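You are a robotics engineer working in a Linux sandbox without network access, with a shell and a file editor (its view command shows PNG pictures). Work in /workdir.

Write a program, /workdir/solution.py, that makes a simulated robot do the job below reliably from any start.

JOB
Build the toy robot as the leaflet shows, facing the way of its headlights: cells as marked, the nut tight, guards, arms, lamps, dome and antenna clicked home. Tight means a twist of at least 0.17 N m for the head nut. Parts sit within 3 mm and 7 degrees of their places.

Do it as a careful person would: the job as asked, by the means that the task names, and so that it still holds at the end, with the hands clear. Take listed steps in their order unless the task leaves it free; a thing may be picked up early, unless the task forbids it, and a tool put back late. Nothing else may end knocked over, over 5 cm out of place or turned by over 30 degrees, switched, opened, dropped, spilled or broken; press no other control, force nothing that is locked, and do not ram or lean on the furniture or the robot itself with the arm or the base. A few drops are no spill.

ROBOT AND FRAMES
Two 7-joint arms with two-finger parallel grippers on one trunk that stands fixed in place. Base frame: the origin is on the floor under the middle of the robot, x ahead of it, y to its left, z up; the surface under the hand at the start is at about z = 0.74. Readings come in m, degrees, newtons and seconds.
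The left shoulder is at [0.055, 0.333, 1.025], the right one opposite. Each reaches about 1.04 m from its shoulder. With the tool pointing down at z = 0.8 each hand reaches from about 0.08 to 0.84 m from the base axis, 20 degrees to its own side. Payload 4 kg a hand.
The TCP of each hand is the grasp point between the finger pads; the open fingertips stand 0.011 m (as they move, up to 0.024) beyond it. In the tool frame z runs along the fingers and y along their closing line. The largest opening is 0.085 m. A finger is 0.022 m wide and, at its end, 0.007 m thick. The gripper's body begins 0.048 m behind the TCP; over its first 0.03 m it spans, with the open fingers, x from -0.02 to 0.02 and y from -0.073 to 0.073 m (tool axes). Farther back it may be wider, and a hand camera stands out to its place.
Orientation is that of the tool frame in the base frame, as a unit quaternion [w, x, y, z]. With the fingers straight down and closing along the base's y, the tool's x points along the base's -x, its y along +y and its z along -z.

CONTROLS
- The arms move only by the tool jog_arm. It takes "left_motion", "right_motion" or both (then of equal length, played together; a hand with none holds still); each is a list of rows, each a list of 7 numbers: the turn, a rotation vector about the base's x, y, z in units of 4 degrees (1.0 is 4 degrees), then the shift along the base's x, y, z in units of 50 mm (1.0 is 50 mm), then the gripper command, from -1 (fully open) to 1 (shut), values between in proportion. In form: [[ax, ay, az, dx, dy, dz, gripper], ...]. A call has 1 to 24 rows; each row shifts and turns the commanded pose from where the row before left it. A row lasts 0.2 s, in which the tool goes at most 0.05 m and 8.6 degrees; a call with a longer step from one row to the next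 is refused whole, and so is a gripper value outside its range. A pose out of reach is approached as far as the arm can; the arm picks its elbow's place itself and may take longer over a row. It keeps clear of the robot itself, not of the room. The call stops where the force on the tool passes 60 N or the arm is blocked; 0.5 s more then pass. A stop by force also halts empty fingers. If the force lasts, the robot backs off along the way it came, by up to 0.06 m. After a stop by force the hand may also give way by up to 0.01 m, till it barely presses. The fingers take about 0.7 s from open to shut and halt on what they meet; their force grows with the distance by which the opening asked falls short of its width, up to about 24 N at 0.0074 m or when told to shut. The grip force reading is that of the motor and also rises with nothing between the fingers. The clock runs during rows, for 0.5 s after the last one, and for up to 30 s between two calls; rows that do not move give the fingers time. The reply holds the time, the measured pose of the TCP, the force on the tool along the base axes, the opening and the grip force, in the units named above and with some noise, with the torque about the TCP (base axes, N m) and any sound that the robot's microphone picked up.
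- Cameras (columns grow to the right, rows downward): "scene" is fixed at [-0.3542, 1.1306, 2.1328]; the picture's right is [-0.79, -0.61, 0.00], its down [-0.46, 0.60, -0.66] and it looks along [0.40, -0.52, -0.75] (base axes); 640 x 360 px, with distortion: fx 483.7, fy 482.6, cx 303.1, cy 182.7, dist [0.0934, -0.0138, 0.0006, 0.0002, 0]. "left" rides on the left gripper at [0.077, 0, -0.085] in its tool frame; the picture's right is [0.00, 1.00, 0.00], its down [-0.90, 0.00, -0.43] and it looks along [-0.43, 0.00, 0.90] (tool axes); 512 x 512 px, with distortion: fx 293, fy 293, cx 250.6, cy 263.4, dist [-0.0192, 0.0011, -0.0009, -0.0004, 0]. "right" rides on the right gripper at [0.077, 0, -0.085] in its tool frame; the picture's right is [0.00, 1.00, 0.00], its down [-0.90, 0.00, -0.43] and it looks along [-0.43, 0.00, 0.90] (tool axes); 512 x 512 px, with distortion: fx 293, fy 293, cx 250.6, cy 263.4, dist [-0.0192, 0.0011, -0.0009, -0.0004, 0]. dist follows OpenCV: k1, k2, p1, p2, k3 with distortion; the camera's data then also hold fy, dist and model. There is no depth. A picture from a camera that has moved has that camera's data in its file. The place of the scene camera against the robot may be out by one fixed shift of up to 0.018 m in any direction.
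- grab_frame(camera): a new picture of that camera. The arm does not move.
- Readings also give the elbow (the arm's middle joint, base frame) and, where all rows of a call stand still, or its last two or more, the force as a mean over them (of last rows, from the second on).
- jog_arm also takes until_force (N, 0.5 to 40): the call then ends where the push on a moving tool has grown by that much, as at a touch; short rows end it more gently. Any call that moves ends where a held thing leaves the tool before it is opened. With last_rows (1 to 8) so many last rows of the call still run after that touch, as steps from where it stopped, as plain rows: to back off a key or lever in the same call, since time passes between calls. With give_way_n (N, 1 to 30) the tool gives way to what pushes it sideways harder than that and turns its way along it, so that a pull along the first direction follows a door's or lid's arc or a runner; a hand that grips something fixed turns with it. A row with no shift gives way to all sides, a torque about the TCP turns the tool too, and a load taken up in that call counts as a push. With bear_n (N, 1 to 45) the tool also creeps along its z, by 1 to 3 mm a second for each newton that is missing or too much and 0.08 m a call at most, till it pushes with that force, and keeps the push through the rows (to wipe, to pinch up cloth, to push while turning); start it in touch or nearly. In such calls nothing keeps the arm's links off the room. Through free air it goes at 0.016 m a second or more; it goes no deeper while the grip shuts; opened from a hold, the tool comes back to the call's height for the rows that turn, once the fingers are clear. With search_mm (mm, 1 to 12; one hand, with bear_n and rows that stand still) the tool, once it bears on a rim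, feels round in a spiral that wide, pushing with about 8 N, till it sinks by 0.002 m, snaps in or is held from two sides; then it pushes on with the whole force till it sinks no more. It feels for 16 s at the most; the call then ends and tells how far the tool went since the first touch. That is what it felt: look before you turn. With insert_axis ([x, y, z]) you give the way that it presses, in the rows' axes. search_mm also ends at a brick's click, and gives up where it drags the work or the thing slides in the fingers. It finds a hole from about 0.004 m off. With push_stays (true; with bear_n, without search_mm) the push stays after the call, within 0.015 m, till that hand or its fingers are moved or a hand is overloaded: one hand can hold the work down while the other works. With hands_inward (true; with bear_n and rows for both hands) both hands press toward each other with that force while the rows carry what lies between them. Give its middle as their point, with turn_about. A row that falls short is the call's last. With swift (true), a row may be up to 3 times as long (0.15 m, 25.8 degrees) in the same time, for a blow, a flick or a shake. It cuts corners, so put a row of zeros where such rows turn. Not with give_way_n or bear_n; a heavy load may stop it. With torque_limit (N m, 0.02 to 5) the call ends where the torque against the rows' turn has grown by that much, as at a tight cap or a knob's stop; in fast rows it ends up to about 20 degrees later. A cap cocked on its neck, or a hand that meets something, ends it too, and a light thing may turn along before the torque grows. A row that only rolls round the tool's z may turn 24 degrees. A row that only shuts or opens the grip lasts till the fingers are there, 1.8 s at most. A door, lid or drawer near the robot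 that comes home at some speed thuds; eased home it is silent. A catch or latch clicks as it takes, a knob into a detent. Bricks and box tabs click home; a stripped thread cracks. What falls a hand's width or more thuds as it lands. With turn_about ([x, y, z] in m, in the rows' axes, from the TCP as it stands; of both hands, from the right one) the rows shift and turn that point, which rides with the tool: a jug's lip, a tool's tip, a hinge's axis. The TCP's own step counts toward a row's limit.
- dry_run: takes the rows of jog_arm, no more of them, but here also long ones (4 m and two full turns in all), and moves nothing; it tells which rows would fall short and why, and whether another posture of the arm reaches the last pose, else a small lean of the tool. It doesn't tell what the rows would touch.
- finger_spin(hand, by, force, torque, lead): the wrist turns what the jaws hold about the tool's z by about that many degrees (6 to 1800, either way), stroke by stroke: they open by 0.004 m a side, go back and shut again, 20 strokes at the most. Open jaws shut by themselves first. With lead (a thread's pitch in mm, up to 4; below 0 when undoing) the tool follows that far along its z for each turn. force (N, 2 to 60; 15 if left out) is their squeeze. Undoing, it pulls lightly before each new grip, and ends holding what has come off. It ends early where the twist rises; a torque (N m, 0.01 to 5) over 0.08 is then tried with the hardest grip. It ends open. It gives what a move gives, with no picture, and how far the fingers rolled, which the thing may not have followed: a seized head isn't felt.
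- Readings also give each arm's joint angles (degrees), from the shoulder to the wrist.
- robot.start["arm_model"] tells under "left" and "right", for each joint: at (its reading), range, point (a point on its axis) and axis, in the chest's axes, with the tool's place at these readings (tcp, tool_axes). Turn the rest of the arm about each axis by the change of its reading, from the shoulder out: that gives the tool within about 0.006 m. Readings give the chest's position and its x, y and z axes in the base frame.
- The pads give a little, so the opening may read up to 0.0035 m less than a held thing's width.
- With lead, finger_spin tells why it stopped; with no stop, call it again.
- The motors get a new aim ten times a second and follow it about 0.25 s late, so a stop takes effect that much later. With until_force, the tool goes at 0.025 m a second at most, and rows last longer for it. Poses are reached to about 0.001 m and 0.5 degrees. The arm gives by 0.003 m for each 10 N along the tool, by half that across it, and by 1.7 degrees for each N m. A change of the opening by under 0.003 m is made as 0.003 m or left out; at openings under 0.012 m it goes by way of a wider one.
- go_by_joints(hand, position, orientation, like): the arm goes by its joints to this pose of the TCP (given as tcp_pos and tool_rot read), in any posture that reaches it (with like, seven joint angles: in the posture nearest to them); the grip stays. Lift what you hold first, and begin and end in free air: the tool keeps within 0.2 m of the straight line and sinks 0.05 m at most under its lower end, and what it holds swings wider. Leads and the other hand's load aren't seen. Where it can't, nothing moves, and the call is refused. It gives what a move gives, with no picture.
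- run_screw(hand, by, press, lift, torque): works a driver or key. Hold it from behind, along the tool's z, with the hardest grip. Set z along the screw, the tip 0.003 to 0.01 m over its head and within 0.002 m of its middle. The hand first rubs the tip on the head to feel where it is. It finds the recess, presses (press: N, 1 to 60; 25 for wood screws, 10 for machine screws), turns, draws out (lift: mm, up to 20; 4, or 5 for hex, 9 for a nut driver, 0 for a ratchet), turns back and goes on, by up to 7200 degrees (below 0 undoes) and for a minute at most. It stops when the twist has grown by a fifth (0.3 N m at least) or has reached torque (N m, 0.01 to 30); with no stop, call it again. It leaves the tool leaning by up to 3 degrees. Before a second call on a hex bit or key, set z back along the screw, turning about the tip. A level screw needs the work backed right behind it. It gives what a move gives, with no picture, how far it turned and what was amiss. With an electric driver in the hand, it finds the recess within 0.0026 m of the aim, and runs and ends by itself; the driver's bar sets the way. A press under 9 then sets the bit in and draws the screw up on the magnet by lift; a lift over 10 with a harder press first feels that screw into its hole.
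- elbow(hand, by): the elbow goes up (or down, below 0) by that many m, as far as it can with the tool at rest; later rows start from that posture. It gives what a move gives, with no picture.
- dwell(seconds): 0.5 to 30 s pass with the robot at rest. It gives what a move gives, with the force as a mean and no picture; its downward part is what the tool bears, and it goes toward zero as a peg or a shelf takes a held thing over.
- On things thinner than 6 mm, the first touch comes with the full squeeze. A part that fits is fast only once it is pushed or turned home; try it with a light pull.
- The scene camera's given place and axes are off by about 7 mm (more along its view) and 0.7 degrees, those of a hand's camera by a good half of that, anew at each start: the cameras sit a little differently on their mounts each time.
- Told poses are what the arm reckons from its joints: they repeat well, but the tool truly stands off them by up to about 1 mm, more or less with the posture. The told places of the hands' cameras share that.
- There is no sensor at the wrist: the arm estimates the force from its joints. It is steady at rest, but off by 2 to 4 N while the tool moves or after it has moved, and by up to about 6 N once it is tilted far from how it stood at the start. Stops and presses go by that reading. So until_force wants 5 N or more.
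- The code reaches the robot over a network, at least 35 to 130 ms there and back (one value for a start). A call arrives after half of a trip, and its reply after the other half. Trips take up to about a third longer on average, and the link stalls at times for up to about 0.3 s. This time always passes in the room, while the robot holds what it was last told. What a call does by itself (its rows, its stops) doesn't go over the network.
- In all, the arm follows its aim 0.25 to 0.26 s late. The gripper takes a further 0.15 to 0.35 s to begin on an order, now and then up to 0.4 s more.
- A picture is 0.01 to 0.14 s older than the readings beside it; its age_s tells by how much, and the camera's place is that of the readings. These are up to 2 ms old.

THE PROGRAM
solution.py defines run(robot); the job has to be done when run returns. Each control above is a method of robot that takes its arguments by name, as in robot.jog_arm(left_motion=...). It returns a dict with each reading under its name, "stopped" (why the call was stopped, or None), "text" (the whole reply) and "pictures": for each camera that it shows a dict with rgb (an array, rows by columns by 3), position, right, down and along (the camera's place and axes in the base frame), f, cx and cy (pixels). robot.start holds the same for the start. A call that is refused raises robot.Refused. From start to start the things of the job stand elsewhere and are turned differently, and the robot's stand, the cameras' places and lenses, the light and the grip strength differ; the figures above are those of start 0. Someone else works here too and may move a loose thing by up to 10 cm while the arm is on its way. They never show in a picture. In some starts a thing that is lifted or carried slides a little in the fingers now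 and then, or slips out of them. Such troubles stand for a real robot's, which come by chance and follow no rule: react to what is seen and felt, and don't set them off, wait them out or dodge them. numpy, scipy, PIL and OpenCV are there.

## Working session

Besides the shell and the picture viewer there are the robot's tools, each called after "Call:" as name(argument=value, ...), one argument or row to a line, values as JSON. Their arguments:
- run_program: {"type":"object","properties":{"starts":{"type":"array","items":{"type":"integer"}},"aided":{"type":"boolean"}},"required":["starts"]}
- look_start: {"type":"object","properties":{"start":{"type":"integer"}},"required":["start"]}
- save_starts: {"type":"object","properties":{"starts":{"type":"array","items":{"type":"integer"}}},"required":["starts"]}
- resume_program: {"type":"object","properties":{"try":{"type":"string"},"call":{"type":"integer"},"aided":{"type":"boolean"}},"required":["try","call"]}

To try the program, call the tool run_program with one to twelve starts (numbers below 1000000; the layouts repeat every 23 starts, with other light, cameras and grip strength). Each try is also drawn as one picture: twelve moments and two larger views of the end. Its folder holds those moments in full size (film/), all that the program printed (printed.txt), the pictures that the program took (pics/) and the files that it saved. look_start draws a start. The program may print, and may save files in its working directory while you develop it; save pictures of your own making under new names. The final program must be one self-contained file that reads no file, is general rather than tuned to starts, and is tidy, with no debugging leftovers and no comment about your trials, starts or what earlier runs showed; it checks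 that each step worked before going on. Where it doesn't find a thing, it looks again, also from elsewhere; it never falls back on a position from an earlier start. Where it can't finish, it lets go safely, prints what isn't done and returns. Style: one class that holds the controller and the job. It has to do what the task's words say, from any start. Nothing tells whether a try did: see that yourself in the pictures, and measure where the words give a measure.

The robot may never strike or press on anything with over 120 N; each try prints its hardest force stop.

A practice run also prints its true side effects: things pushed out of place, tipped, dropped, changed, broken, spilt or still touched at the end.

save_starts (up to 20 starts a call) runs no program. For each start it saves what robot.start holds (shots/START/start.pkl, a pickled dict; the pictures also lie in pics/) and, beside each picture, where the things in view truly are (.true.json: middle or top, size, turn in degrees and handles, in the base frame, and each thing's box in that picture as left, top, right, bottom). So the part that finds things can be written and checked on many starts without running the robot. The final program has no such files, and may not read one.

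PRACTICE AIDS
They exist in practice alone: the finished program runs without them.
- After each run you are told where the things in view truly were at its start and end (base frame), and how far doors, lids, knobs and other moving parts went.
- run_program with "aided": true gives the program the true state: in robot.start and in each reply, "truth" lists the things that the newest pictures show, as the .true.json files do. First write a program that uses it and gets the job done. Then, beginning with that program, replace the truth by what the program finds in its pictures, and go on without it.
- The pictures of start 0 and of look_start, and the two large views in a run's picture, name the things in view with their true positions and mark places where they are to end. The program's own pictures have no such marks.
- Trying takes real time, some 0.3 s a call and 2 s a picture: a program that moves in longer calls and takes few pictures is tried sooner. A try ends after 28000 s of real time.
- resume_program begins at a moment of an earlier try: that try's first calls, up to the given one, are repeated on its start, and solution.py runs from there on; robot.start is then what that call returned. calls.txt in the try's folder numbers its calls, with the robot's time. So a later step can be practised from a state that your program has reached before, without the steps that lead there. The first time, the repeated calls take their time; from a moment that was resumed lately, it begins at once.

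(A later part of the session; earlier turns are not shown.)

Call:
run_program(
  starts=[162,165,166,167,168,171,173,175,176,177,179,182],
  aided=true,
)

```text
start 162: the program ran to its end; ended at 113 s after 49 calls; force stops 0; side effects: none; picture: runs/020_start162/film.png
truly, at the start (base frame, m): robot drive base middle [0.518, 0.04, 0.857], turned -90.0 degrees; round cell middle [0.366, 0.453, 0.761], turned -173.0 degrees; round cell middle [0.34, 0.282, 0.761], turned 167.0 degrees; battery cover middle [0.466, 0.37, 0.765], turned 47.0 degrees; waist ring middle [0.439, 0.461, 0.757], turned 0.0 degrees; robot torso middle [0.58, 0.204, 0.782], turned 89.0 degrees; chest panel middle [0.373, 0.2, 0.775], turned -90.0 degrees; robot backpack middle [0.564, -0.141, 0.773], turned -14.0 degrees; neck ring middle [0.464, 0.266, 0.754], turned -48.0 degrees; robot head middle [0.584, 0.462, 0.77], turned 64.0 degrees; robot claw middle [0.397, -0.043, 0.754], turned -150.0 degrees; robot claw middle [0.319, -0.253, 0.746], turned -180.0 degrees; track guard middle [0.538, -0.09, 0.754], turned -90.0 degrees; track guard middle [0.468, -0.386, 0.754], turned -175.0 degrees; head nut middle [0.349, 0.117, 0.757], turned -11.0 degrees; robot arm middle [0.633, -0.237, 0.751], turned 1.0 degrees
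truly, at the end (base frame, m): robot drive base middle [0.433, 0.082, 0.857], turned -81.0 degrees; round cell middle [0.366, 0.453, 0.761], turned -173.0 degrees; round cell middle [0.34, 0.282, 0.761], turned 167.0 degrees; battery cover middle [0.466, 0.37, 0.765], turned 47.0 degrees; waist ring middle [0.439, 0.461, 0.757], turned 0.0 degrees; robot torso middle [0.58, 0.204, 0.782], turned 89.0 degrees; chest panel middle [0.373, 0.2, 0.775], turned -90.0 degrees; robot backpack middle [0.564, -0.141, 0.773], turned -14.0 degrees; neck ring middle [0.464, 0.266, 0.754], turned -48.0 degrees; robot head middle [0.584, 0.462, 0.77], turned 64.0 degrees; robot claw middle [0.397, -0.043, 0.754], turned -150.0 degrees; robot claw middle [0.319, -0.253, 0.746], turned -180.0 degrees; track guard middle [0.538, -0.09, 0.754], turned -90.0 degrees; track guard middle [0.468, -0.386, 0.754], turned -175.0 degrees; head nut middle [0.349, 0.117, 0.757], turned -11.0 degrees; robot arm middle [0.633, -0.237, 0.751], turned 1.0 degrees
the base is not where it was
LEFT ['left guard', 'right guard', 'right cell', 'left cell', 'cover', 'waist ring', 'torso', 'backpack', 'panel', 'neck ring', 'head', 'nut', 'left arm', 'right arm', 'left claw', 'right claw', 'green lamp', 'red lamp', 'dome', 'antenna']
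t=113 cpu=44

start 165: the program ran to its end; ended at 1818 s after 1036 calls; force stops 0; side effects: none; picture: runs/020_start165/film.png
truly, at the start (base frame, m): robot drive base middle [0.492, 0.079, 0.857], turned 141.0 degrees; round cell middle [0.302, 0.614, 0.753], turned 44.0 degrees; round cell middle [0.326, 0.365, 0.761], turned -90.0 degrees; battery cover middle [0.435, 0.418, 0.765], turned 76.0 degrees; waist ring middle [0.403, 0.33, 0.757], turned -90.0 degrees; robot torso middle [0.534, 0.297, 0.782], turned 161.0 degrees; chest panel middle [0.323, 0.25, 0.775], turned -90.0 degrees; robot backpack middle [0.316, -0.292, 0.773], turned -27.0 degrees; neck ring middle [0.299, 0.008, 0.754], turned 112.0 degrees; robot head middle [0.513, 0.44, 0.77], turned -90.0 degrees; robot claw middle [0.352, -0.024, 0.754], turned -4.0 degrees; robot claw middle [0.352, -0.084, 0.754], turned -76.0 degrees; track guard middle [0.337, -0.215, 0.754], turned -79.0 degrees; track guard middle [0.485, -0.352, 0.753], turned 57.0 degrees; head nut middle [0.328, 0.13, 0.757], turned 22.0 degrees; robot arm middle [0.578, -0.122, 0.757], turned -22.0 degrees
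truly, at the end (base frame, m): robot drive base middle [0.492, 0.079, 0.857], turned 140.0 degrees; battery cover middle [0.492, 0.079, 0.805], turned -40.0 degrees; waist ring middle [0.493, 0.078, 0.831], turned 32.0 degrees; robot torso middle [0.493, 0.079, 0.874], turned 140.0 degrees; chest panel middle [0.509, 0.099, 0.879], turned 140.0 degrees; robot backpack middle [0.469, 0.05, 0.877], turned 140.0 degrees; robot head middle [0.492, 0.079, 0.942], turned 140.0 degrees; robot claw middle [0.503, 0.172, 0.9], turned 140.0 degrees; robot claw middle [0.583, 0.105, 0.9], turned 140.0 degrees; track guard middle [0.449, 0.115, 0.795], turned -39.0 degrees; track guard middle [0.536, 0.042, 0.795], turned 141.0 degrees; robot arm middle [0.552, 0.069, 0.896], turned 140.0 degrees; red ear lamp middle [0.52, 0.055, 0.954], turned -41.0 degrees; robot arm middle [0.472, 0.136, 0.896], turned 140.0 degrees; green ear lamp middle [0.465, 0.102, 0.954], turned 131.0 degrees; head dome middle [0.492, 0.079, 0.975], turned 22.0 degrees
panel: the panel slipped out of the fingers
panel: the fingers missed the panel
panel: the panel lies otherwise than planned
right arm: the arm is not where it was
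right claw: the claw slipped out of the fingers
LEFT []
t=1818 cpu=181

start 166: the program ran to its end; ended at 1594 s after 906 calls; force stops 0; side effects: none; picture: runs/020_start166/film.png
truly, at the start (base frame, m): robot drive base middle [0.418, 0.04, 0.857], turned -90.0 degrees; round cell middle [0.526, 0.36, 0.759], turned -179.0 degrees; round cell middle [0.45, 0.332, 0.761], turned -155.0 degrees; battery cover middle [0.359, 0.469, 0.765], turned -149.0 degrees; waist ring middle [0.242, 0.46, 0.757], turned -136.0 degrees; robot torso middle [0.424, 0.238, 0.782], turned 24.0 degrees; chest panel middle [0.273, 0.2, 0.775], turned -90.0 degrees; robot backpack middle [0.343, -0.239, 0.773], turned 160.0 degrees; neck ring middle [0.538, -0.015, 0.746], turned 35.0 degrees; robot head middle [0.463, 0.487, 0.767], turned -95.0 degrees; robot claw middle [0.233, -0.161, 0.752], turned 11.0 degrees; robot claw middle [0.24, -0.242, 0.754], turned 108.0 degrees; track guard middle [0.331, -0.083, 0.754], turned 122.0 degrees; track guard middle [0.377, -0.35, 0.754], turned -172.0 degrees; head nut middle [0.222, 0.311, 0.749], turned -82.0 degrees; robot arm middle [0.531, -0.154, 0.755], turned -3.0 degrees
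truly, at the end (base frame, m): robot drive base middle [0.418, 0.04, 0.857], turned -90.0 degrees; battery cover middle [0.419, 0.041, 0.805], turned -90.0 degrees; waist ring middle [0.419, 0.04, 0.831], turned 177.0 degrees; robot torso middle [0.418, 0.04, 0.874], turned -91.0 degrees; chest panel middle [0.393, 0.04, 0.879], turned -91.0 degrees; robot backpack middle [0.456, 0.04, 0.877], turned -91.0 degrees; neck ring middle [0.418, 0.04, 0.914], turned 41.0 degrees; robot head middle [0.418, 0.04, 0.942], turned -90.0 degrees; robot claw middle [0.341, 0.093, 0.9], turned -90.0 degrees; robot claw middle [0.339, -0.011, 0.9], turned -91.0 degrees; track guard middle [0.418, -0.017, 0.795], turned -90.0 degrees; track guard middle [0.418, 0.097, 0.795], turned -90.0 degrees; head nut middle [0.418, 0.04, 0.967], turned -106.0 degrees; robot arm middle [0.388, 0.093, 0.896], turned -91.0 degrees; red ear lamp middle [0.418, 0.076, 0.954], turned 103.0 degrees; robot arm middle [0.387, -0.011, 0.896], turned -91.0 degrees
right arm: the arm lies otherwise than planned
right arm: the arm lies otherwise than planned
left claw: the claw slipped out of the fingers
LEFT []
t=1594 cpu=163

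start 167: the program ran to its end; ended at 1863 s after 1061 calls; force stops 0; side effects: none; picture: runs/020_start167/film.png
truly, at the start (base frame, m): robot drive base middle [0.418, 0.14, 0.857], turned -90.0 degrees; round cell middle [0.421, 0.466, 0.761], turned 173.0 degrees; round cell middle [0.308, 0.108, 0.761], turned 54.0 degrees; battery cover middle [0.441, 0.548, 0.765], turned 72.0 degrees; waist ring middle [0.334, 0.429, 0.757], turned -133.0 degrees; robot torso middle [0.453, 0.33, 0.782], turned -90.0 degrees; chest panel middle [0.273, 0.3, 0.775], turned -90.0 degrees; robot backpack middle [0.322, -0.326, 0.754], turned -8.0 degrees; neck ring middle [0.243, 0.17, 0.754], turned -132.0 degrees; robot head middle [0.538, 0.407, 0.766], turned 83.0 degrees; robot claw middle [0.272, -0.004, 0.754], turned 172.0 degrees; robot claw middle [0.293, -0.107, 0.754], turned -160.0 degrees; track guard middle [0.401, 0.012, 0.754], turned 103.0 degrees; track guard middle [0.438, -0.05, 0.754], turned -90.0 degrees; head nut middle [0.537, 0.248, 0.749], turned 115.0 degrees; robot arm middle [0.42, -0.086, 0.759], turned -90.0 degrees
truly, at the end (base frame, m): robot drive base middle [0.418, 0.14, 0.857], turned -91.0 degrees; battery cover middle [0.418, 0.141, 0.805], turned -90.0 degrees; waist ring middle [0.418, 0.141, 0.831], turned -140.0 degrees; robot torso middle [0.418, 0.14, 0.874], turned -92.0 degrees; chest panel middle [0.393, 0.142, 0.879], turned -92.0 degrees; robot backpack middle [0.456, 0.139, 0.877], turned -92.0 degrees; neck ring middle [0.418, 0.141, 0.914], turned -125.0 degrees; robot head middle [0.418, 0.14, 0.942], turned -91.0 degrees; robot claw middle [0.341, 0.195, 0.9], turned -91.0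 degrees; robot claw middle [0.338, 0.091, 0.9], turned -92.0 degrees; track guard middle [0.417, 0.084, 0.795], turned -91.0 degrees; track guard middle [0.418, 0.197, 0.795], turned 89.0 degrees; robot arm middle [0.386, 0.09, 0.896], turned -92.0 degrees; red ear lamp middle [0.418, 0.177, 0.954], turned 113.0 degrees; robot arm middle [0.389, 0.193, 0.896], turned -92.0 degrees; head dome middle [0.418, 0.14, 0.975], turned 170.0 degrees
right guard: the guard slipped out of the fingers
right guard: the guard has shifted too far in the fingers
panel: the panel slipped out of the fingers
panel: the panel is held by the wrong end
neck ring: the neck ring slipped out of the fingers
right claw: the fingers missed the claw
right claw: the claw is not where it was
LEFT []
t=1863 cpu=261

start 168: the program ran to its end; ended at 1678 s after 917 calls; force stops 0; side effects: none; picture: runs/020_start168/film.png
truly, at the start (base frame, m): robot drive base middle [0.581, 0.024, 0.857], turned 76.0 degrees; round cell middle [0.487, 0.561, 0.753], turned 158.0 degrees; round cell middle [0.475, 0.211, 0.761], turned 75.0 degrees; battery cover middle [0.513, 0.39, 0.765], turned -90.0 degrees; waist ring middle [0.586, 0.342, 0.757], turned 3.0 degrees; robot torso middle [0.637, 0.237, 0.782], turned -153.0 degrees; chest panel middle [0.423, 0.2, 0.775], turned -90.0 degrees; robot backpack middle [0.656, -0.429, 0.758], turned 64.0 degrees; neck ring middle [0.446, 0.126, 0.754], turned -126.0 degrees; robot head middle [0.613, 0.454, 0.77], turned 127.0 degrees; robot claw middle [0.413, -0.058, 0.754], turned 155.0 degrees; robot claw middle [0.482, -0.278, 0.754], turned 68.0 degrees; track guard middle [0.686, -0.012, 0.746], turned 0.0 degrees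; track guard middle [0.396, -0.349, 0.754], turned 179.0 degrees; head nut middle [0.44, 0.067, 0.757], turned -104.0 degrees; robot arm middle [0.407, -0.13, 0.759], turned -95.0 degrees
truly, at the end (base frame, m): robot drive base middle [0.582, 0.024, 0.857], turned 75.0 degrees; battery cover middle [0.582, 0.024, 0.805], turned 75.0 degrees; robot torso middle [0.582, 0.024, 0.874], turned 75.0 degrees; robot backpack middle [0.546, 0.034, 0.877], turned 75.0 degrees; robot head middle [0.583, 0.024, 0.942], turned 75.0 degrees; robot claw middle [0.671, 0.054, 0.9], turned 75.0 degrees; robot claw middle [0.644, -0.047, 0.9], turned 75.0 degrees; track guard middle [0.568, -0.031, 0.795], turned 75.0 degrees; track guard middle [0.597, 0.079, 0.795], turned 75.0 degrees; robot arm middle [0.626, 0.066, 0.896], turned 75.0 degrees; red ear lamp middle [0.573, -0.011, 0.954], turned -91.0 degrees; robot arm middle [0.598, -0.034, 0.896], turned 75.0 degrees; green ear lamp middle [0.592, 0.059, 0.954], turned 84.0 degrees; head dome middle [0.583, 0.024, 0.975], turned -6.0 degrees; robot antenna middle [0.54, 0.035, 0.936], turned 122.0 degrees; white plug middle [0.534, 0.761, 0.746], turned 1.0 degrees
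backpack: the backpack is not where it was
LEFT []
t=1678 cpu=219

start 171: the program ran to its end; ended at 1633 s after 919 calls; force stops 0; side effects: none; picture: runs/020_start171/film.png
truly, at the start (base frame, m): robot drive base middle [0.463, 0.03, 0.857], turned -72.0 degrees; round cell middle [0.344, 0.532, 0.753], turned -21.0 degrees; round cell middle [0.596, 0.202, 0.753], turned -98.0 degrees; battery cover middle [0.342, 0.25, 0.765], turned 119.0 degrees; waist ring middle [0.433, 0.228, 0.757], turned -10.0 degrees; robot torso middle [0.487, 0.356, 0.782], turned -26.0 degrees; chest panel middle [0.273, 0.2, 0.775], turned -90.0 degrees; robot backpack middle [0.359, -0.388, 0.773], turned 47.0 degrees; neck ring middle [0.228, 0.473, 0.751], turned -92.0 degrees; robot head middle [0.443, 0.491, 0.767], turned -78.0 degrees; robot claw middle [0.247, -0.15, 0.754], turned -118.0 degrees; robot claw middle [0.336, -0.237, 0.754], turned -46.0 degrees; track guard middle [0.421, -0.149, 0.754], turned -170.0 degrees; track guard middle [0.261, 0.021, 0.754], turned -115.0 degrees; head nut middle [0.217, 0.131, 0.752], turned 88.0 degrees; robot arm middle [0.52, -0.17, 0.758], turned 103.0 degrees
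truly, at the end (base frame, m): robot drive base middle [0.465, 0.029, 0.857], turned -73.0 degrees; battery cover middle [0.465, 0.029, 0.805], turned 107.0 degrees; robot torso middle [0.465, 0.029, 0.874], turned -73.0 degrees; chest panel middle [0.441, 0.021, 0.879], turned -73.0 degrees; robot backpack middle [0.501, 0.04, 0.877], turned -73.0 degrees; robot head middle [0.465, 0.029, 0.942], turned -73.0 degrees; robot claw middle [0.406, -0.044, 0.9], turned -73.0 degrees; robot claw middle [0.375, 0.056, 0.9], turned -72.0 degrees; track guard middle [0.448, 0.084, 0.795], turned 107.0 degrees; track guard middle [0.482, -0.025, 0.795], turned 107.0 degrees; robot arm middle [0.421, 0.07, 0.896], turned -73.0 degrees; red ear lamp middle [0.454, 0.064, 0.954], turned 78.0 degrees; robot arm middle [0.451, -0.03, 0.896], turned -73.0 degrees; head dome middle [0.465, 0.029, 0.976], turned -77.0 degrees; robot antenna middle [0.507, 0.042, 0.936], turned 25.0 degrees
left cell: the cell is not where it was
antenna: the left hand found no way
antenna: the antenna slipped out of the fingers
antenna: the antenna slipped out of the fingers
LEFT []
t=1633 cpu=171

start 173: the program ran to its end; ended at 1734 s after 940 calls; force stops 0; side effects: none; picture: runs/020_start173/film.png
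truly, at the start (base frame, m): robot drive base middle [0.416, 0.019, 0.857], turned -90.0 degrees; round cell middle [0.277, 0.416, 0.761], turned -17.0 degrees; round cell middle [0.235, 0.313, 0.761], turned 168.0 degrees; battery cover middle [0.358, 0.369, 0.765], turned -90.0 degrees; waist ring middle [0.298, 0.099, 0.757], turned 140.0 degrees; robot torso middle [0.45, 0.21, 0.782], turned -90.0 degrees; chest panel middle [0.27, 0.178, 0.775], turned -90.0 degrees; robot backpack middle [0.253, -0.373, 0.773], turned -119.0 degrees; neck ring middle [0.323, 0.199, 0.754], turned -66.0 degrees; robot head middle [0.47, 0.407, 0.77], turned -138.0 degrees; robot claw middle [0.452, -0.251, 0.754], turned 119.0 degrees; robot claw middle [0.528, -0.323, 0.751], turned -178.0 degrees; track guard middle [0.313, -0.121, 0.754], turned 42.0 degrees; track guard middle [0.525, 0.021, 0.752], turned -168.0 degrees; head nut middle [0.377, 0.154, 0.757], turned -62.0 degrees; robot arm middle [0.383, -0.267, 0.759], turned 163.0 degrees
truly, at the end (base frame, m): robot drive base middle [0.406, -0.045, 0.857], turned -91.0 degrees; battery cover middle [0.406, -0.045, 0.805], turned 89.0 degrees; robot torso middle [0.406, -0.045, 0.874], turned -91.0 degrees; chest panel middle [0.381, -0.045, 0.879], turned -91.0 degrees; robot backpack middle [0.444, -0.045, 0.877], turned -91.0 degrees; robot head middle [0.406, -0.045, 0.942], turned -91.0 degrees; robot claw middle [0.327, -0.096, 0.9], turned -91.0 degrees; robot claw middle [0.329, 0.008, 0.9], turned -90.0 degrees; track guard middle [0.407, 0.012, 0.795], turned -91.0 degrees; track guard middle [0.405, -0.102, 0.795], turned 89.0 degrees; robot arm middle [0.376, 0.007, 0.896], turned -91.0 degrees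; red ear lamp middle [0.406, -0.008, 0.954], turned 77.0 degrees; robot arm middle [0.374, -0.096, 0.896], turned -91.0 degrees; green ear lamp middle [0.405, -0.081, 0.954], turned -103.0 degrees; head dome middle [0.406, -0.045, 0.975], turned 164.0 degrees; robot antenna middle [0.449, -0.046, 0.936], turned -33.0 degrees
left cell: the right hand found no way
left arm: the arm slipped out of the fingers
LEFT []
t=1734 cpu=172

start 175: the program ran to its end; ended at 2649 s after 1419 calls; force stops 0; side effects: none; picture: runs/020_start175/film.png
truly, at the start (base frame, m): robot drive base middle [0.458, 0.191, 0.857], turned 175.0 degrees; round cell middle [0.28, 0.586, 0.76], turned -82.0 degrees; round cell middle [0.253, 0.426, 0.761], turned 55.0 degrees; battery cover middle [0.386, 0.52, 0.765], turned 67.0 degrees; waist ring middle [0.373, 0.308, 0.757], turned -178.0 degrees; robot torso middle [0.49, 0.355, 0.782], turned -57.0 degrees; chest panel middle [0.284, 0.309, 0.775], turned -90.0 degrees; robot backpack middle [0.344, -0.191, 0.773], turned 176.0 degrees; neck ring middle [0.32, 0.109, 0.754], turned -149.0 degrees; robot head middle [0.493, 0.529, 0.77], turned -174.0 degrees; robot claw middle [0.286, 0.013, 0.754], turned -29.0 degrees; robot claw middle [0.42, 0.08, 0.754], turned -103.0 degrees; track guard middle [0.271, -0.247, 0.754], turned 10.0 degrees; track guard middle [0.397, 0.013, 0.754], turned -100.0 degrees; head nut middle [0.23, 0.182, 0.752], turned 94.0 degrees; robot arm middle [0.449, -0.093, 0.759], turned 7.0 degrees
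truly, at the end (base frame, m): robot drive base middle [0.531, 0.251, 0.853], turned 165.0 degrees; battery cover middle [0.528, 0.251, 0.802], turned -15.0 degrees; robot torso middle [0.533, 0.25, 0.87], turned 165.0 degrees; robot backpack middle [0.523, 0.213, 0.873], turned 165.0 degrees; robot head middle [0.537, 0.249, 0.938], turned 165.0 degrees; robot claw middle [0.286, 0.013, 0.754], turned -29.0 degrees; robot claw middle [0.42, 0.08, 0.754], turned -103.0 degrees; track guard middle [0.582, 0.237, 0.787], turned -15.0 degrees; track guard middle [0.472, 0.267, 0.795], turned -15.0 degrees; head nut middle [0.539, 0.249, 0.963], turned -134.0 degrees; robot arm middle [0.457, -0.041, 0.759], turned 150.0 degrees; red ear lamp middle [0.253, 0.132, 0.755], turned -177.0 degrees; robot arm middle [0.492, 0.292, 0.896], turned 165.0 degrees; green ear lamp middle [0.252, -0.155, 0.755], turned 128.0 degrees; head dome middle [0.231, -0.067, 0.762], turned 9.0 degrees; robot antenna middle [0.315, -0.236, 0.794], turned -90.0 degrees
left cell: the left hand found no way
nut: the nut slipped out of the fingers
nut: the nut slipped out of the fingers
right arm: the toy is not where it was
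right arm: the arm slipped out of the fingers
right arm: the arm slipped out of the fingers
right arm: no hand can fit the right arm as it lies
right arm: the arm slipped out of the fingers
right arm: the toy is not where it was
right arm: the left hand found no way
right arm: the left hand found no way
right arm: the left hand found no way
right arm: the arm slipped out of the fingers
right arm: the toy is not where it was
right arm: the arm has shifted too far in the fingers
LEFT ['right arm', 'left claw', 'right claw', 'green lamp', 'red lamp', 'dome', 'antenna']
t=2649 cpu=385

start 176: the program ran to its end; ended at 1489 s after 822 calls; force stops 0; side effects: none; picture: runs/020_start176/film.png
truly, at the start (base frame, m): robot drive base middle [0.486, 0.023, 0.857], turned -86.0 degrees; round cell middle [0.452, 0.466, 0.761], turned -15.0 degrees; round cell middle [0.363, 0.288, 0.761], turned 129.0 degrees; battery cover middle [0.463, 0.39, 0.765], turned -90.0 degrees; waist ring middle [0.568, 0.266, 0.757], turned 1.0 degrees; robot torso middle [0.583, 0.174, 0.782], turned 156.0 degrees; chest panel middle [0.373, 0.2, 0.775], turned -90.0 degrees; robot backpack middle [0.352, -0.357, 0.773], turned -25.0 degrees; neck ring middle [0.438, 0.196, 0.754], turned -154.0 degrees; robot head middle [0.604, 0.374, 0.77], turned 138.0 degrees; robot claw middle [0.482, -0.214, 0.754], turned -61.0 degrees; robot claw middle [0.373, -0.189, 0.754], turned -164.0 degrees; track guard middle [0.538, -0.09, 0.754], turned -90.0 degrees; track guard middle [0.634, -0.072, 0.75], turned 177.0 degrees; head nut middle [0.327, -0.058, 0.751], turned -159.0 degrees; robot arm middle [0.582, -0.2, 0.759], turned 85.0 degrees
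truly, at the end (base frame, m): robot drive base middle [0.486, 0.023, 0.857], turned -86.0 degrees; battery cover middle [0.486, 0.024, 0.805], turned -86.0 degrees; waist ring middle [0.487, 0.024, 0.831], turned -65.0 degrees; robot torso middle [0.486, 0.023, 0.874], turned -86.0 degrees; chest panel middle [0.461, 0.022, 0.879], turned -86.0 degrees; robot backpack middle [0.524, 0.027, 0.877], turned -86.0 degrees; robot head middle [0.486, 0.023, 0.942], turned -86.0 degrees; robot claw middle [0.405, 0.069, 0.9], turned -86.0 degrees; robot claw middle [0.412, -0.034, 0.9], turned -86.0 degrees; track guard middle [0.49, -0.034, 0.795], turned 94.0 degrees; track guard middle [0.482, 0.08, 0.795], turned 94.0 degrees; robot arm middle [0.452, 0.073, 0.896], turned -86.0 degrees; red ear lamp middle [0.484, 0.06, 0.954], turned 93.0 degrees; robot arm middle [0.46, -0.031, 0.896], turned -86.0 degrees; green ear lamp middle [0.489, -0.013, 0.954], turned -101.0 degrees; head dome middle [0.486, 0.023, 0.975], turned -83.0 degrees
dome: the dome slipped out of the fingers
LEFT []
t=1489 cpu=145

start 177: the program ran to its end; ended at 1879 s after 1018 calls; force stops 0; side effects: none; picture: runs/020_start177/film.png
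truly, at the start (base frame, m): robot drive base middle [0.443, 0.142, 0.857], turned 165.0 degrees; round cell middle [0.223, 0.572, 0.753], turned 89.0 degrees; round cell middle [0.261, 0.388, 0.761], turned 133.0 degrees; battery cover middle [0.306, 0.509, 0.765], turned -178.0 degrees; waist ring middle [0.232, 0.178, 0.755], turned -19.0 degrees; robot torso middle [0.457, 0.332, 0.782], turned -90.0 degrees; chest panel middle [0.276, 0.302, 0.775], turned -90.0 degrees; robot backpack middle [0.369, -0.208, 0.773], turned 90.0 degrees; neck ring middle [0.308, 0.58, 0.751], turned 179.0 degrees; robot head middle [0.441, 0.541, 0.77], turned 159.0 degrees; robot claw middle [0.223, 0.292, 0.75], turned -107.0 degrees; robot claw middle [0.531, -0.159, 0.751], turned 16.0 degrees; track guard middle [0.352, 0.015, 0.754], turned -65.0 degrees; track guard middle [0.236, -0.085, 0.752], turned 2.0 degrees; head nut middle [0.545, 0.439, 0.752], turned 90.0 degrees; robot arm middle [0.52, -0.069, 0.759], turned 177.0 degrees
truly, at the end (base frame, m): robot drive base middle [0.444, 0.142, 0.857], turned 164.0 degrees; battery cover middle [0.444, 0.143, 0.805], turned 164.0 degrees; waist ring middle [0.445, 0.142, 0.831], turned -81.0 degrees; robot torso middle [0.444, 0.143, 0.874], turned 164.0 degrees; chest panel middle [0.452, 0.167, 0.879], turned 164.0 degrees; robot head middle [0.444, 0.143, 0.942], turned 164.0 degrees; robot claw middle [0.516, 0.203, 0.9], turned 163.0 degrees; robot claw middle [0.416, 0.232, 0.9], turned 164.0 degrees; track guard middle [0.389, 0.158, 0.795], turned 164.0 degrees; track guard middle [0.499, 0.127, 0.795], turned -16.0 degrees; robot arm middle [0.403, 0.186, 0.896], turned 164.0 degrees; red ear lamp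 middle [0.479, 0.133, 0.954], turned 139.0 degrees; robot arm middle [0.503, 0.158, 0.896], turned 164.0 degrees; green ear lamp middle [0.409, 0.153, 0.954], turned 10.0 degrees; head dome middle [0.444, 0.143, 0.975], turned 139.0 degrees; robot antenna middle [0.433, 0.1, 0.936], turned 104.0 degrees
right guard: the fingers missed the guard
right guard: the guard slipped out of the fingers
LEFT []
t=1879 cpu=194

start 179: the program ran to its end; ended at 1596 s after 875 calls; force stops 0; side effects: none; picture: runs/020_start179/film.png
truly, at the start (base frame, m): robot drive base middle [0.418, -0.01, 0.857], turned -90.0 degrees; round cell middle [0.242, 0.321, 0.761], turned 151.0 degrees; round cell middle [0.566, 0.244, 0.753], turned -119.0 degrees; battery cover middle [0.358, 0.125, 0.765], turned 66.0 degrees; waist ring middle [0.528, 0.022, 0.755], turned 63.0 degrees; robot torso middle [0.489, 0.157, 0.782], turned -139.0 degrees; chest panel middle [0.273, 0.15, 0.775], turned -90.0 degrees; robot backpack middle [0.549, -0.418, 0.758], turned 44.0 degrees; neck ring middle [0.228, 0.156, 0.751], turned -152.0 degrees; robot head middle [0.52, 0.422, 0.769], turned -95.0 degrees; robot claw middle [0.462, -0.128, 0.754], turned 16.0 degrees; robot claw middle [0.373, -0.133, 0.754], turned 128.0 degrees; track guard middle [0.523, -0.086, 0.753], turned 6.0 degrees; track guard middle [0.274, -0.163, 0.754], turned 164.0 degrees; head nut middle [0.379, 0.21, 0.757], turned -12.0 degrees; robot arm middle [0.527, -0.295, 0.757], turned 58.0 degrees
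truly, at the end (base frame, m): robot drive base middle [0.418, -0.011, 0.857], turned -90.0 degrees; battery cover middle [0.419, -0.01, 0.805], turned 90.0 degrees; waist ring middle [0.419, -0.011, 0.831], turned -132.0 degrees; robot torso middle [0.419, -0.011, 0.874], turned -90.0 degrees; chest panel middle [0.393, -0.011, 0.879], turned -90.0 degrees; robot backpack middle [0.457, -0.011, 0.877], turned -90.0 degrees; robot head middle [0.418, -0.011, 0.942], turned -90.0 degrees; robot claw middle [0.341, -0.063, 0.9], turned -90.0 degrees; robot claw middle [0.341, 0.041, 0.9], turned -91.0 degrees; track guard middle [0.418, 0.046, 0.795], turned -90.0 degrees; track guard middle [0.418, -0.068, 0.795], turned -90.0 degrees; robot arm middle [0.388, 0.041, 0.896], turned -90.0 degrees; red ear lamp middle [0.418, 0.026, 0.954], turned -103.0 degrees; robot arm middle [0.388, -0.063, 0.896], turned -90.0 degrees; green ear lamp middle [0.418, -0.047, 0.954], turned -65.0 degrees; head dome middle [0.418, -0.011, 0.975], turned 87.0 degrees
LEFT []
t=1596 cpu=171

start 182: the program ran to its end; ended at 1970 s after 1106 calls; force stops 0; side effects: none; picture: runs/020_start182/film.png
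truly, at the start (base frame, m): robot drive base middle [0.561, -0.044, 0.857], turned 88.0 degrees; round cell middle [0.582, 0.364, 0.761], turned 87.0 degrees; round cell middle [0.423, 0.116, 0.761], turned 66.0 degrees; battery cover middle [0.448, 0.271, 0.765], turned -144.0 degrees; waist ring middle [0.393, 0.414, 0.754], turned -10.0 degrees; robot torso middle [0.558, 0.159, 0.782], turned -90.0 degrees; chest panel middle [0.378, 0.128, 0.775], turned -90.0 degrees; robot backpack middle [0.469, -0.437, 0.773], turned 65.0 degrees; neck ring middle [0.326, 0.294, 0.75], turned -107.0 degrees; robot head middle [0.573, 0.26, 0.77], turned -1.0 degrees; robot claw middle [0.338, -0.212, 0.752], turned -103.0 degrees; robot claw middle [0.347, -0.139, 0.754], turned 3.0 degrees; track guard middle [0.479, -0.221, 0.754], turned 173.0 degrees; track guard middle [0.61, -0.233, 0.754], turned -103.0 degrees; head nut middle [0.368, -0.015, 0.757], turned 165.0 degrees; robot arm middle [0.426, -0.037, 0.759], turned -12.0 degrees
truly, at the end (base frame, m): robot drive base middle [0.561, -0.045, 0.857], turned 87.0 degrees; battery cover middle [0.561, -0.045, 0.805], turned -93.0 degrees; robot torso middle [0.561, -0.045, 0.874], turned 87.0 degrees; robot backpack middle [0.523, -0.044, 0.877], turned 87.0 degrees; robot head middle [0.561, -0.045, 0.942], turned 87.0 degrees; robot claw middle [0.636, -0.101, 0.9], turned -93.0 degrees; robot claw middle [0.641, 0.003, 0.9], turned 87.0 degrees; track guard middle [0.558, -0.102, 0.795], turned -93.0 degrees; track guard middle [0.564, 0.012, 0.795], turned -93.0 degrees; robot arm middle [0.589, -0.099, 0.896], turned 87.0 degrees; red ear lamp middle [0.559, -0.082, 0.954], turned 98.0 degrees;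 robot arm middle [0.593, 0.005, 0.896], turned 87.0 degrees; green ear lamp middle [0.562, -0.009, 0.954], turned 75.0 degrees; head dome middle [0.561, -0.045, 0.975], turned 174.0 degrees; robot antenna middle [0.517, -0.044, 0.936], turned -163.0 degrees; white plug middle [0.484, 0.711, 0.746], turned 1.0 degrees
panel: the panel slipped out of the fingers
neck ring: the neck ring slipped out of the fingers
neck ring: the neck ring has shifted too far in the fingers
neck ring: the neck ring slipped out of the fingers
right claw: the claw slipped out of the fingers
right claw: the claw slipped out of the fingers
green lamp: the green lamp slipped out of the fingers
antenna: the antenna slipped out of the fingers
antenna: the left hand found no way
antenna: the antenna lies otherwise than planned
LEFT []
t=1970 cpu=178
```

```bash
cd /workdir; cp -r src old/src_020; cat runs/020_start162/log.txt; ls runs/020_start162; cat runs/020_start162/calls.txt | cut -c1-120 | head -60
```

```text
faults []
    study base
    v9 inspect False m=0.51 lead 0.9 2.1 UNSURE 
== end t=113
calls.txt
film
film.png
log.txt
pics
printed.txt
solution.py
v001.png
v001_look.pkl
v002.png
v002_look.pkl
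v003.png
v003_look.pkl
v004.png
v004_look.pkl
v005.png
v005_look.pkl
v006.png
v006_look.pkl
v007.png
v007_look.pkl
v008.png
v008_look.pkl
v009.png
v009_inspect.pkl
1 1.5 s elbow
2 3.3 s jog_arm
3 6.9 s jog_arm
4 7.6 s jog_arm
5 8.7 s dwell
6 8.7 s grab_frame
7 10.6 s elbow
8 11.6 s jog_arm
9 14.9 s jog_arm
10 15.7 s jog_arm
11 16.7 s dwell
12 16.8 s grab_frame
13 19.4 s jog_arm
14 20.1 s jog_arm
15 21.1 s dwell
16 21.2 s grab_frame
17 24.8 s jog_arm
18 25.5 s jog_arm
19 28.4 s jog_arm
20 29.2 s jog_arm
21 30.2 s dwell
22 30.4 s grab_frame
23 37.0 s jog_arm
24 38.4 s elbow
25 39.5 s dwell
26 39.5 s grab_frame
27 42.4 s jog_arm
28 43.4 s dwell
29 43.5 s grab_frame
30 49.1 s jog_arm
31 50.7 s jog_arm
32 51.4 s jog_arm
33 57.0 s jog_arm
34 57.9 s jog_arm
35 58.7 s jog_arm
36 59.7 s dwell
37 59.8 s grab_frame
38 62.6 s jog_arm
39 63.4 s jog_arm
40 64.4 s dwell
41 64.4 s grab_frame
42 97.2 s jog_arm
43 97.9 s jog_arm
44 99.0 s dwell
45 99.0 s grab_frame
46 105.7 s jog_arm
47 111.1 s jog_arm
48 112.0 s jog_arm
49 112.8 s jog_arm
```

```bash
cd /workdir; grep -n "==\|!!\|INJ\|faults\|survey" runs/020_start175/log.txt | cut -c1-200
```

```text
1:faults ['green lamp']
4:survey t=106 cpu=41 base [0.46 0.19] 85 missing [] unsure []
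5:== left guard  #47 t=106 cpu=41 mb=219
18:== right guard  #86 t=163 cpu=46 mb=227
38:== right cell  #137 t=244 cpu=51 mb=227
49:== left cell  #171 t=298 cpu=54 mb=231
54:  !! SETBACK RuntimeError('the left hand found no way') ['place', 'reach']
55:== left cell  #184 t=321 cpu=57 mb=235
69:== cover  #235 t=397 cpu=61 mb=239
80:== waist ring  #269 t=454 cpu=68 mb=243
91:== torso  #305 t=510 cpu=72 mb=247
102:== backpack  #340 t=569 cpu=79 mb=251
113:== panel  #376 t=619 cpu=84 mb=256
124:== neck ring  #416 t=670 cpu=88 mb=263
135:== head  #453 t=726 cpu=91 mb=264
146:== nut  #485 t=776 cpu=97 mb=273
152:  !! SETBACK RuntimeError('the nut slipped out of the fingers') ['fetch', 'set_down', 'set_down', 'reach', 'travel', 'travel', 'jog', 'jog', 'play', '<genexpr>', 'call']
153:== nut  #504 t=817 cpu=107 mb=289
167:  !! SETBACK RuntimeError('the nut slipped out of the fingers') ['fetch', 'set_down', 'set_down', 'reach', 'travel', 'travel', 'jog', 'jog', 'play', '<genexpr>', 'call']
168:== nut  #555 t=911 cpu=116 mb=297
192:== left arm  #632 t=1211 cpu=123 mb=262
212:== right arm  #681 t=1283 cpu=131 mb=279
222:  !! SETBACK RuntimeError('the toy is not where it was') ['place', 'insert', 'lower', 'lower', 'align', 'track', 'track']
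223:== right arm  #730 t=1360 cpu=148 mb=268
226:  !! SETBACK RuntimeError('the arm slipped out of the fingers') ['put_aside', 'set_down', 'set_down', 'reach', 'travel', 'travel', 'jog', 'jog', 'play', '<genexpr>', 'call']
227:== right arm  #732 t=1371 cpu=148 mb=288
241:  !! SETBACK RuntimeError('the arm slipped out of the fingers') ['fetch', 'set_down', 'set_down', 'reach', 'travel', 'travel', 'jog', 'jog', 'play', '<genexpr>', 'call']
242:== right arm  #790 t=1498 cpu=182 mb=265
272:  !! SETBACK RuntimeError('no hand can fit the right arm as it lies') ['fetch']
273:== right arm  #922 t=1772 cpu=225 mb=263
297:  !! SETBACK RuntimeError('the arm slipped out of the fingers') ['fetch', 'set_down', 'set_down', 'reach', 'travel', 'travel', 'jog', 'jog', 'play', '<genexpr>', 'call']
298:== right arm  #1035 t=2018 cpu=278 mb=301
324:  !! SETBACK RuntimeError('the toy is not where it was') ['place', 'insert', 'align', 'track', 'track']
325:== right arm  #1165 t=2258 cpu=336 mb=267
333:  !! SETBACK RuntimeError('the left hand found no way') ['place', 'reach']
334:== right arm  #1194 t=2304 cpu=339 mb=293
337:  !! SETBACK RuntimeError('the left hand found no way') ['put_aside', 'set_down', 'set_down', 'reach']
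338:== right arm  #1197 t=2311 cpu=339 mb=293
341:  !! SETBACK RuntimeError('the left hand found no way') ['put_aside', 'set_down', 'set_down', 'reach']
342:== right arm  #1200 t=2316 cpu=340 mb=293
360:  !! SETBACK RuntimeError('the arm slipped out of the fingers') ['place', 'reach', 'travel', 'travel', 'jog', 'jog', 'play', '<genexpr>', 'call']
361:== right arm  #1234 t=2371 cpu=344 mb=293
369:  !! SETBACK RuntimeError('the toy is not where it was') ['place', 'insert', 'align', 'track', 'track']
370:== right arm  #1285 t=2457 cpu=357 mb=275
409:  !! SETBACK RuntimeError('the arm has shifted too far in the fingers') ['place', 'insert', 'lower', 'lower', 'align']
413:== end t=2649
```

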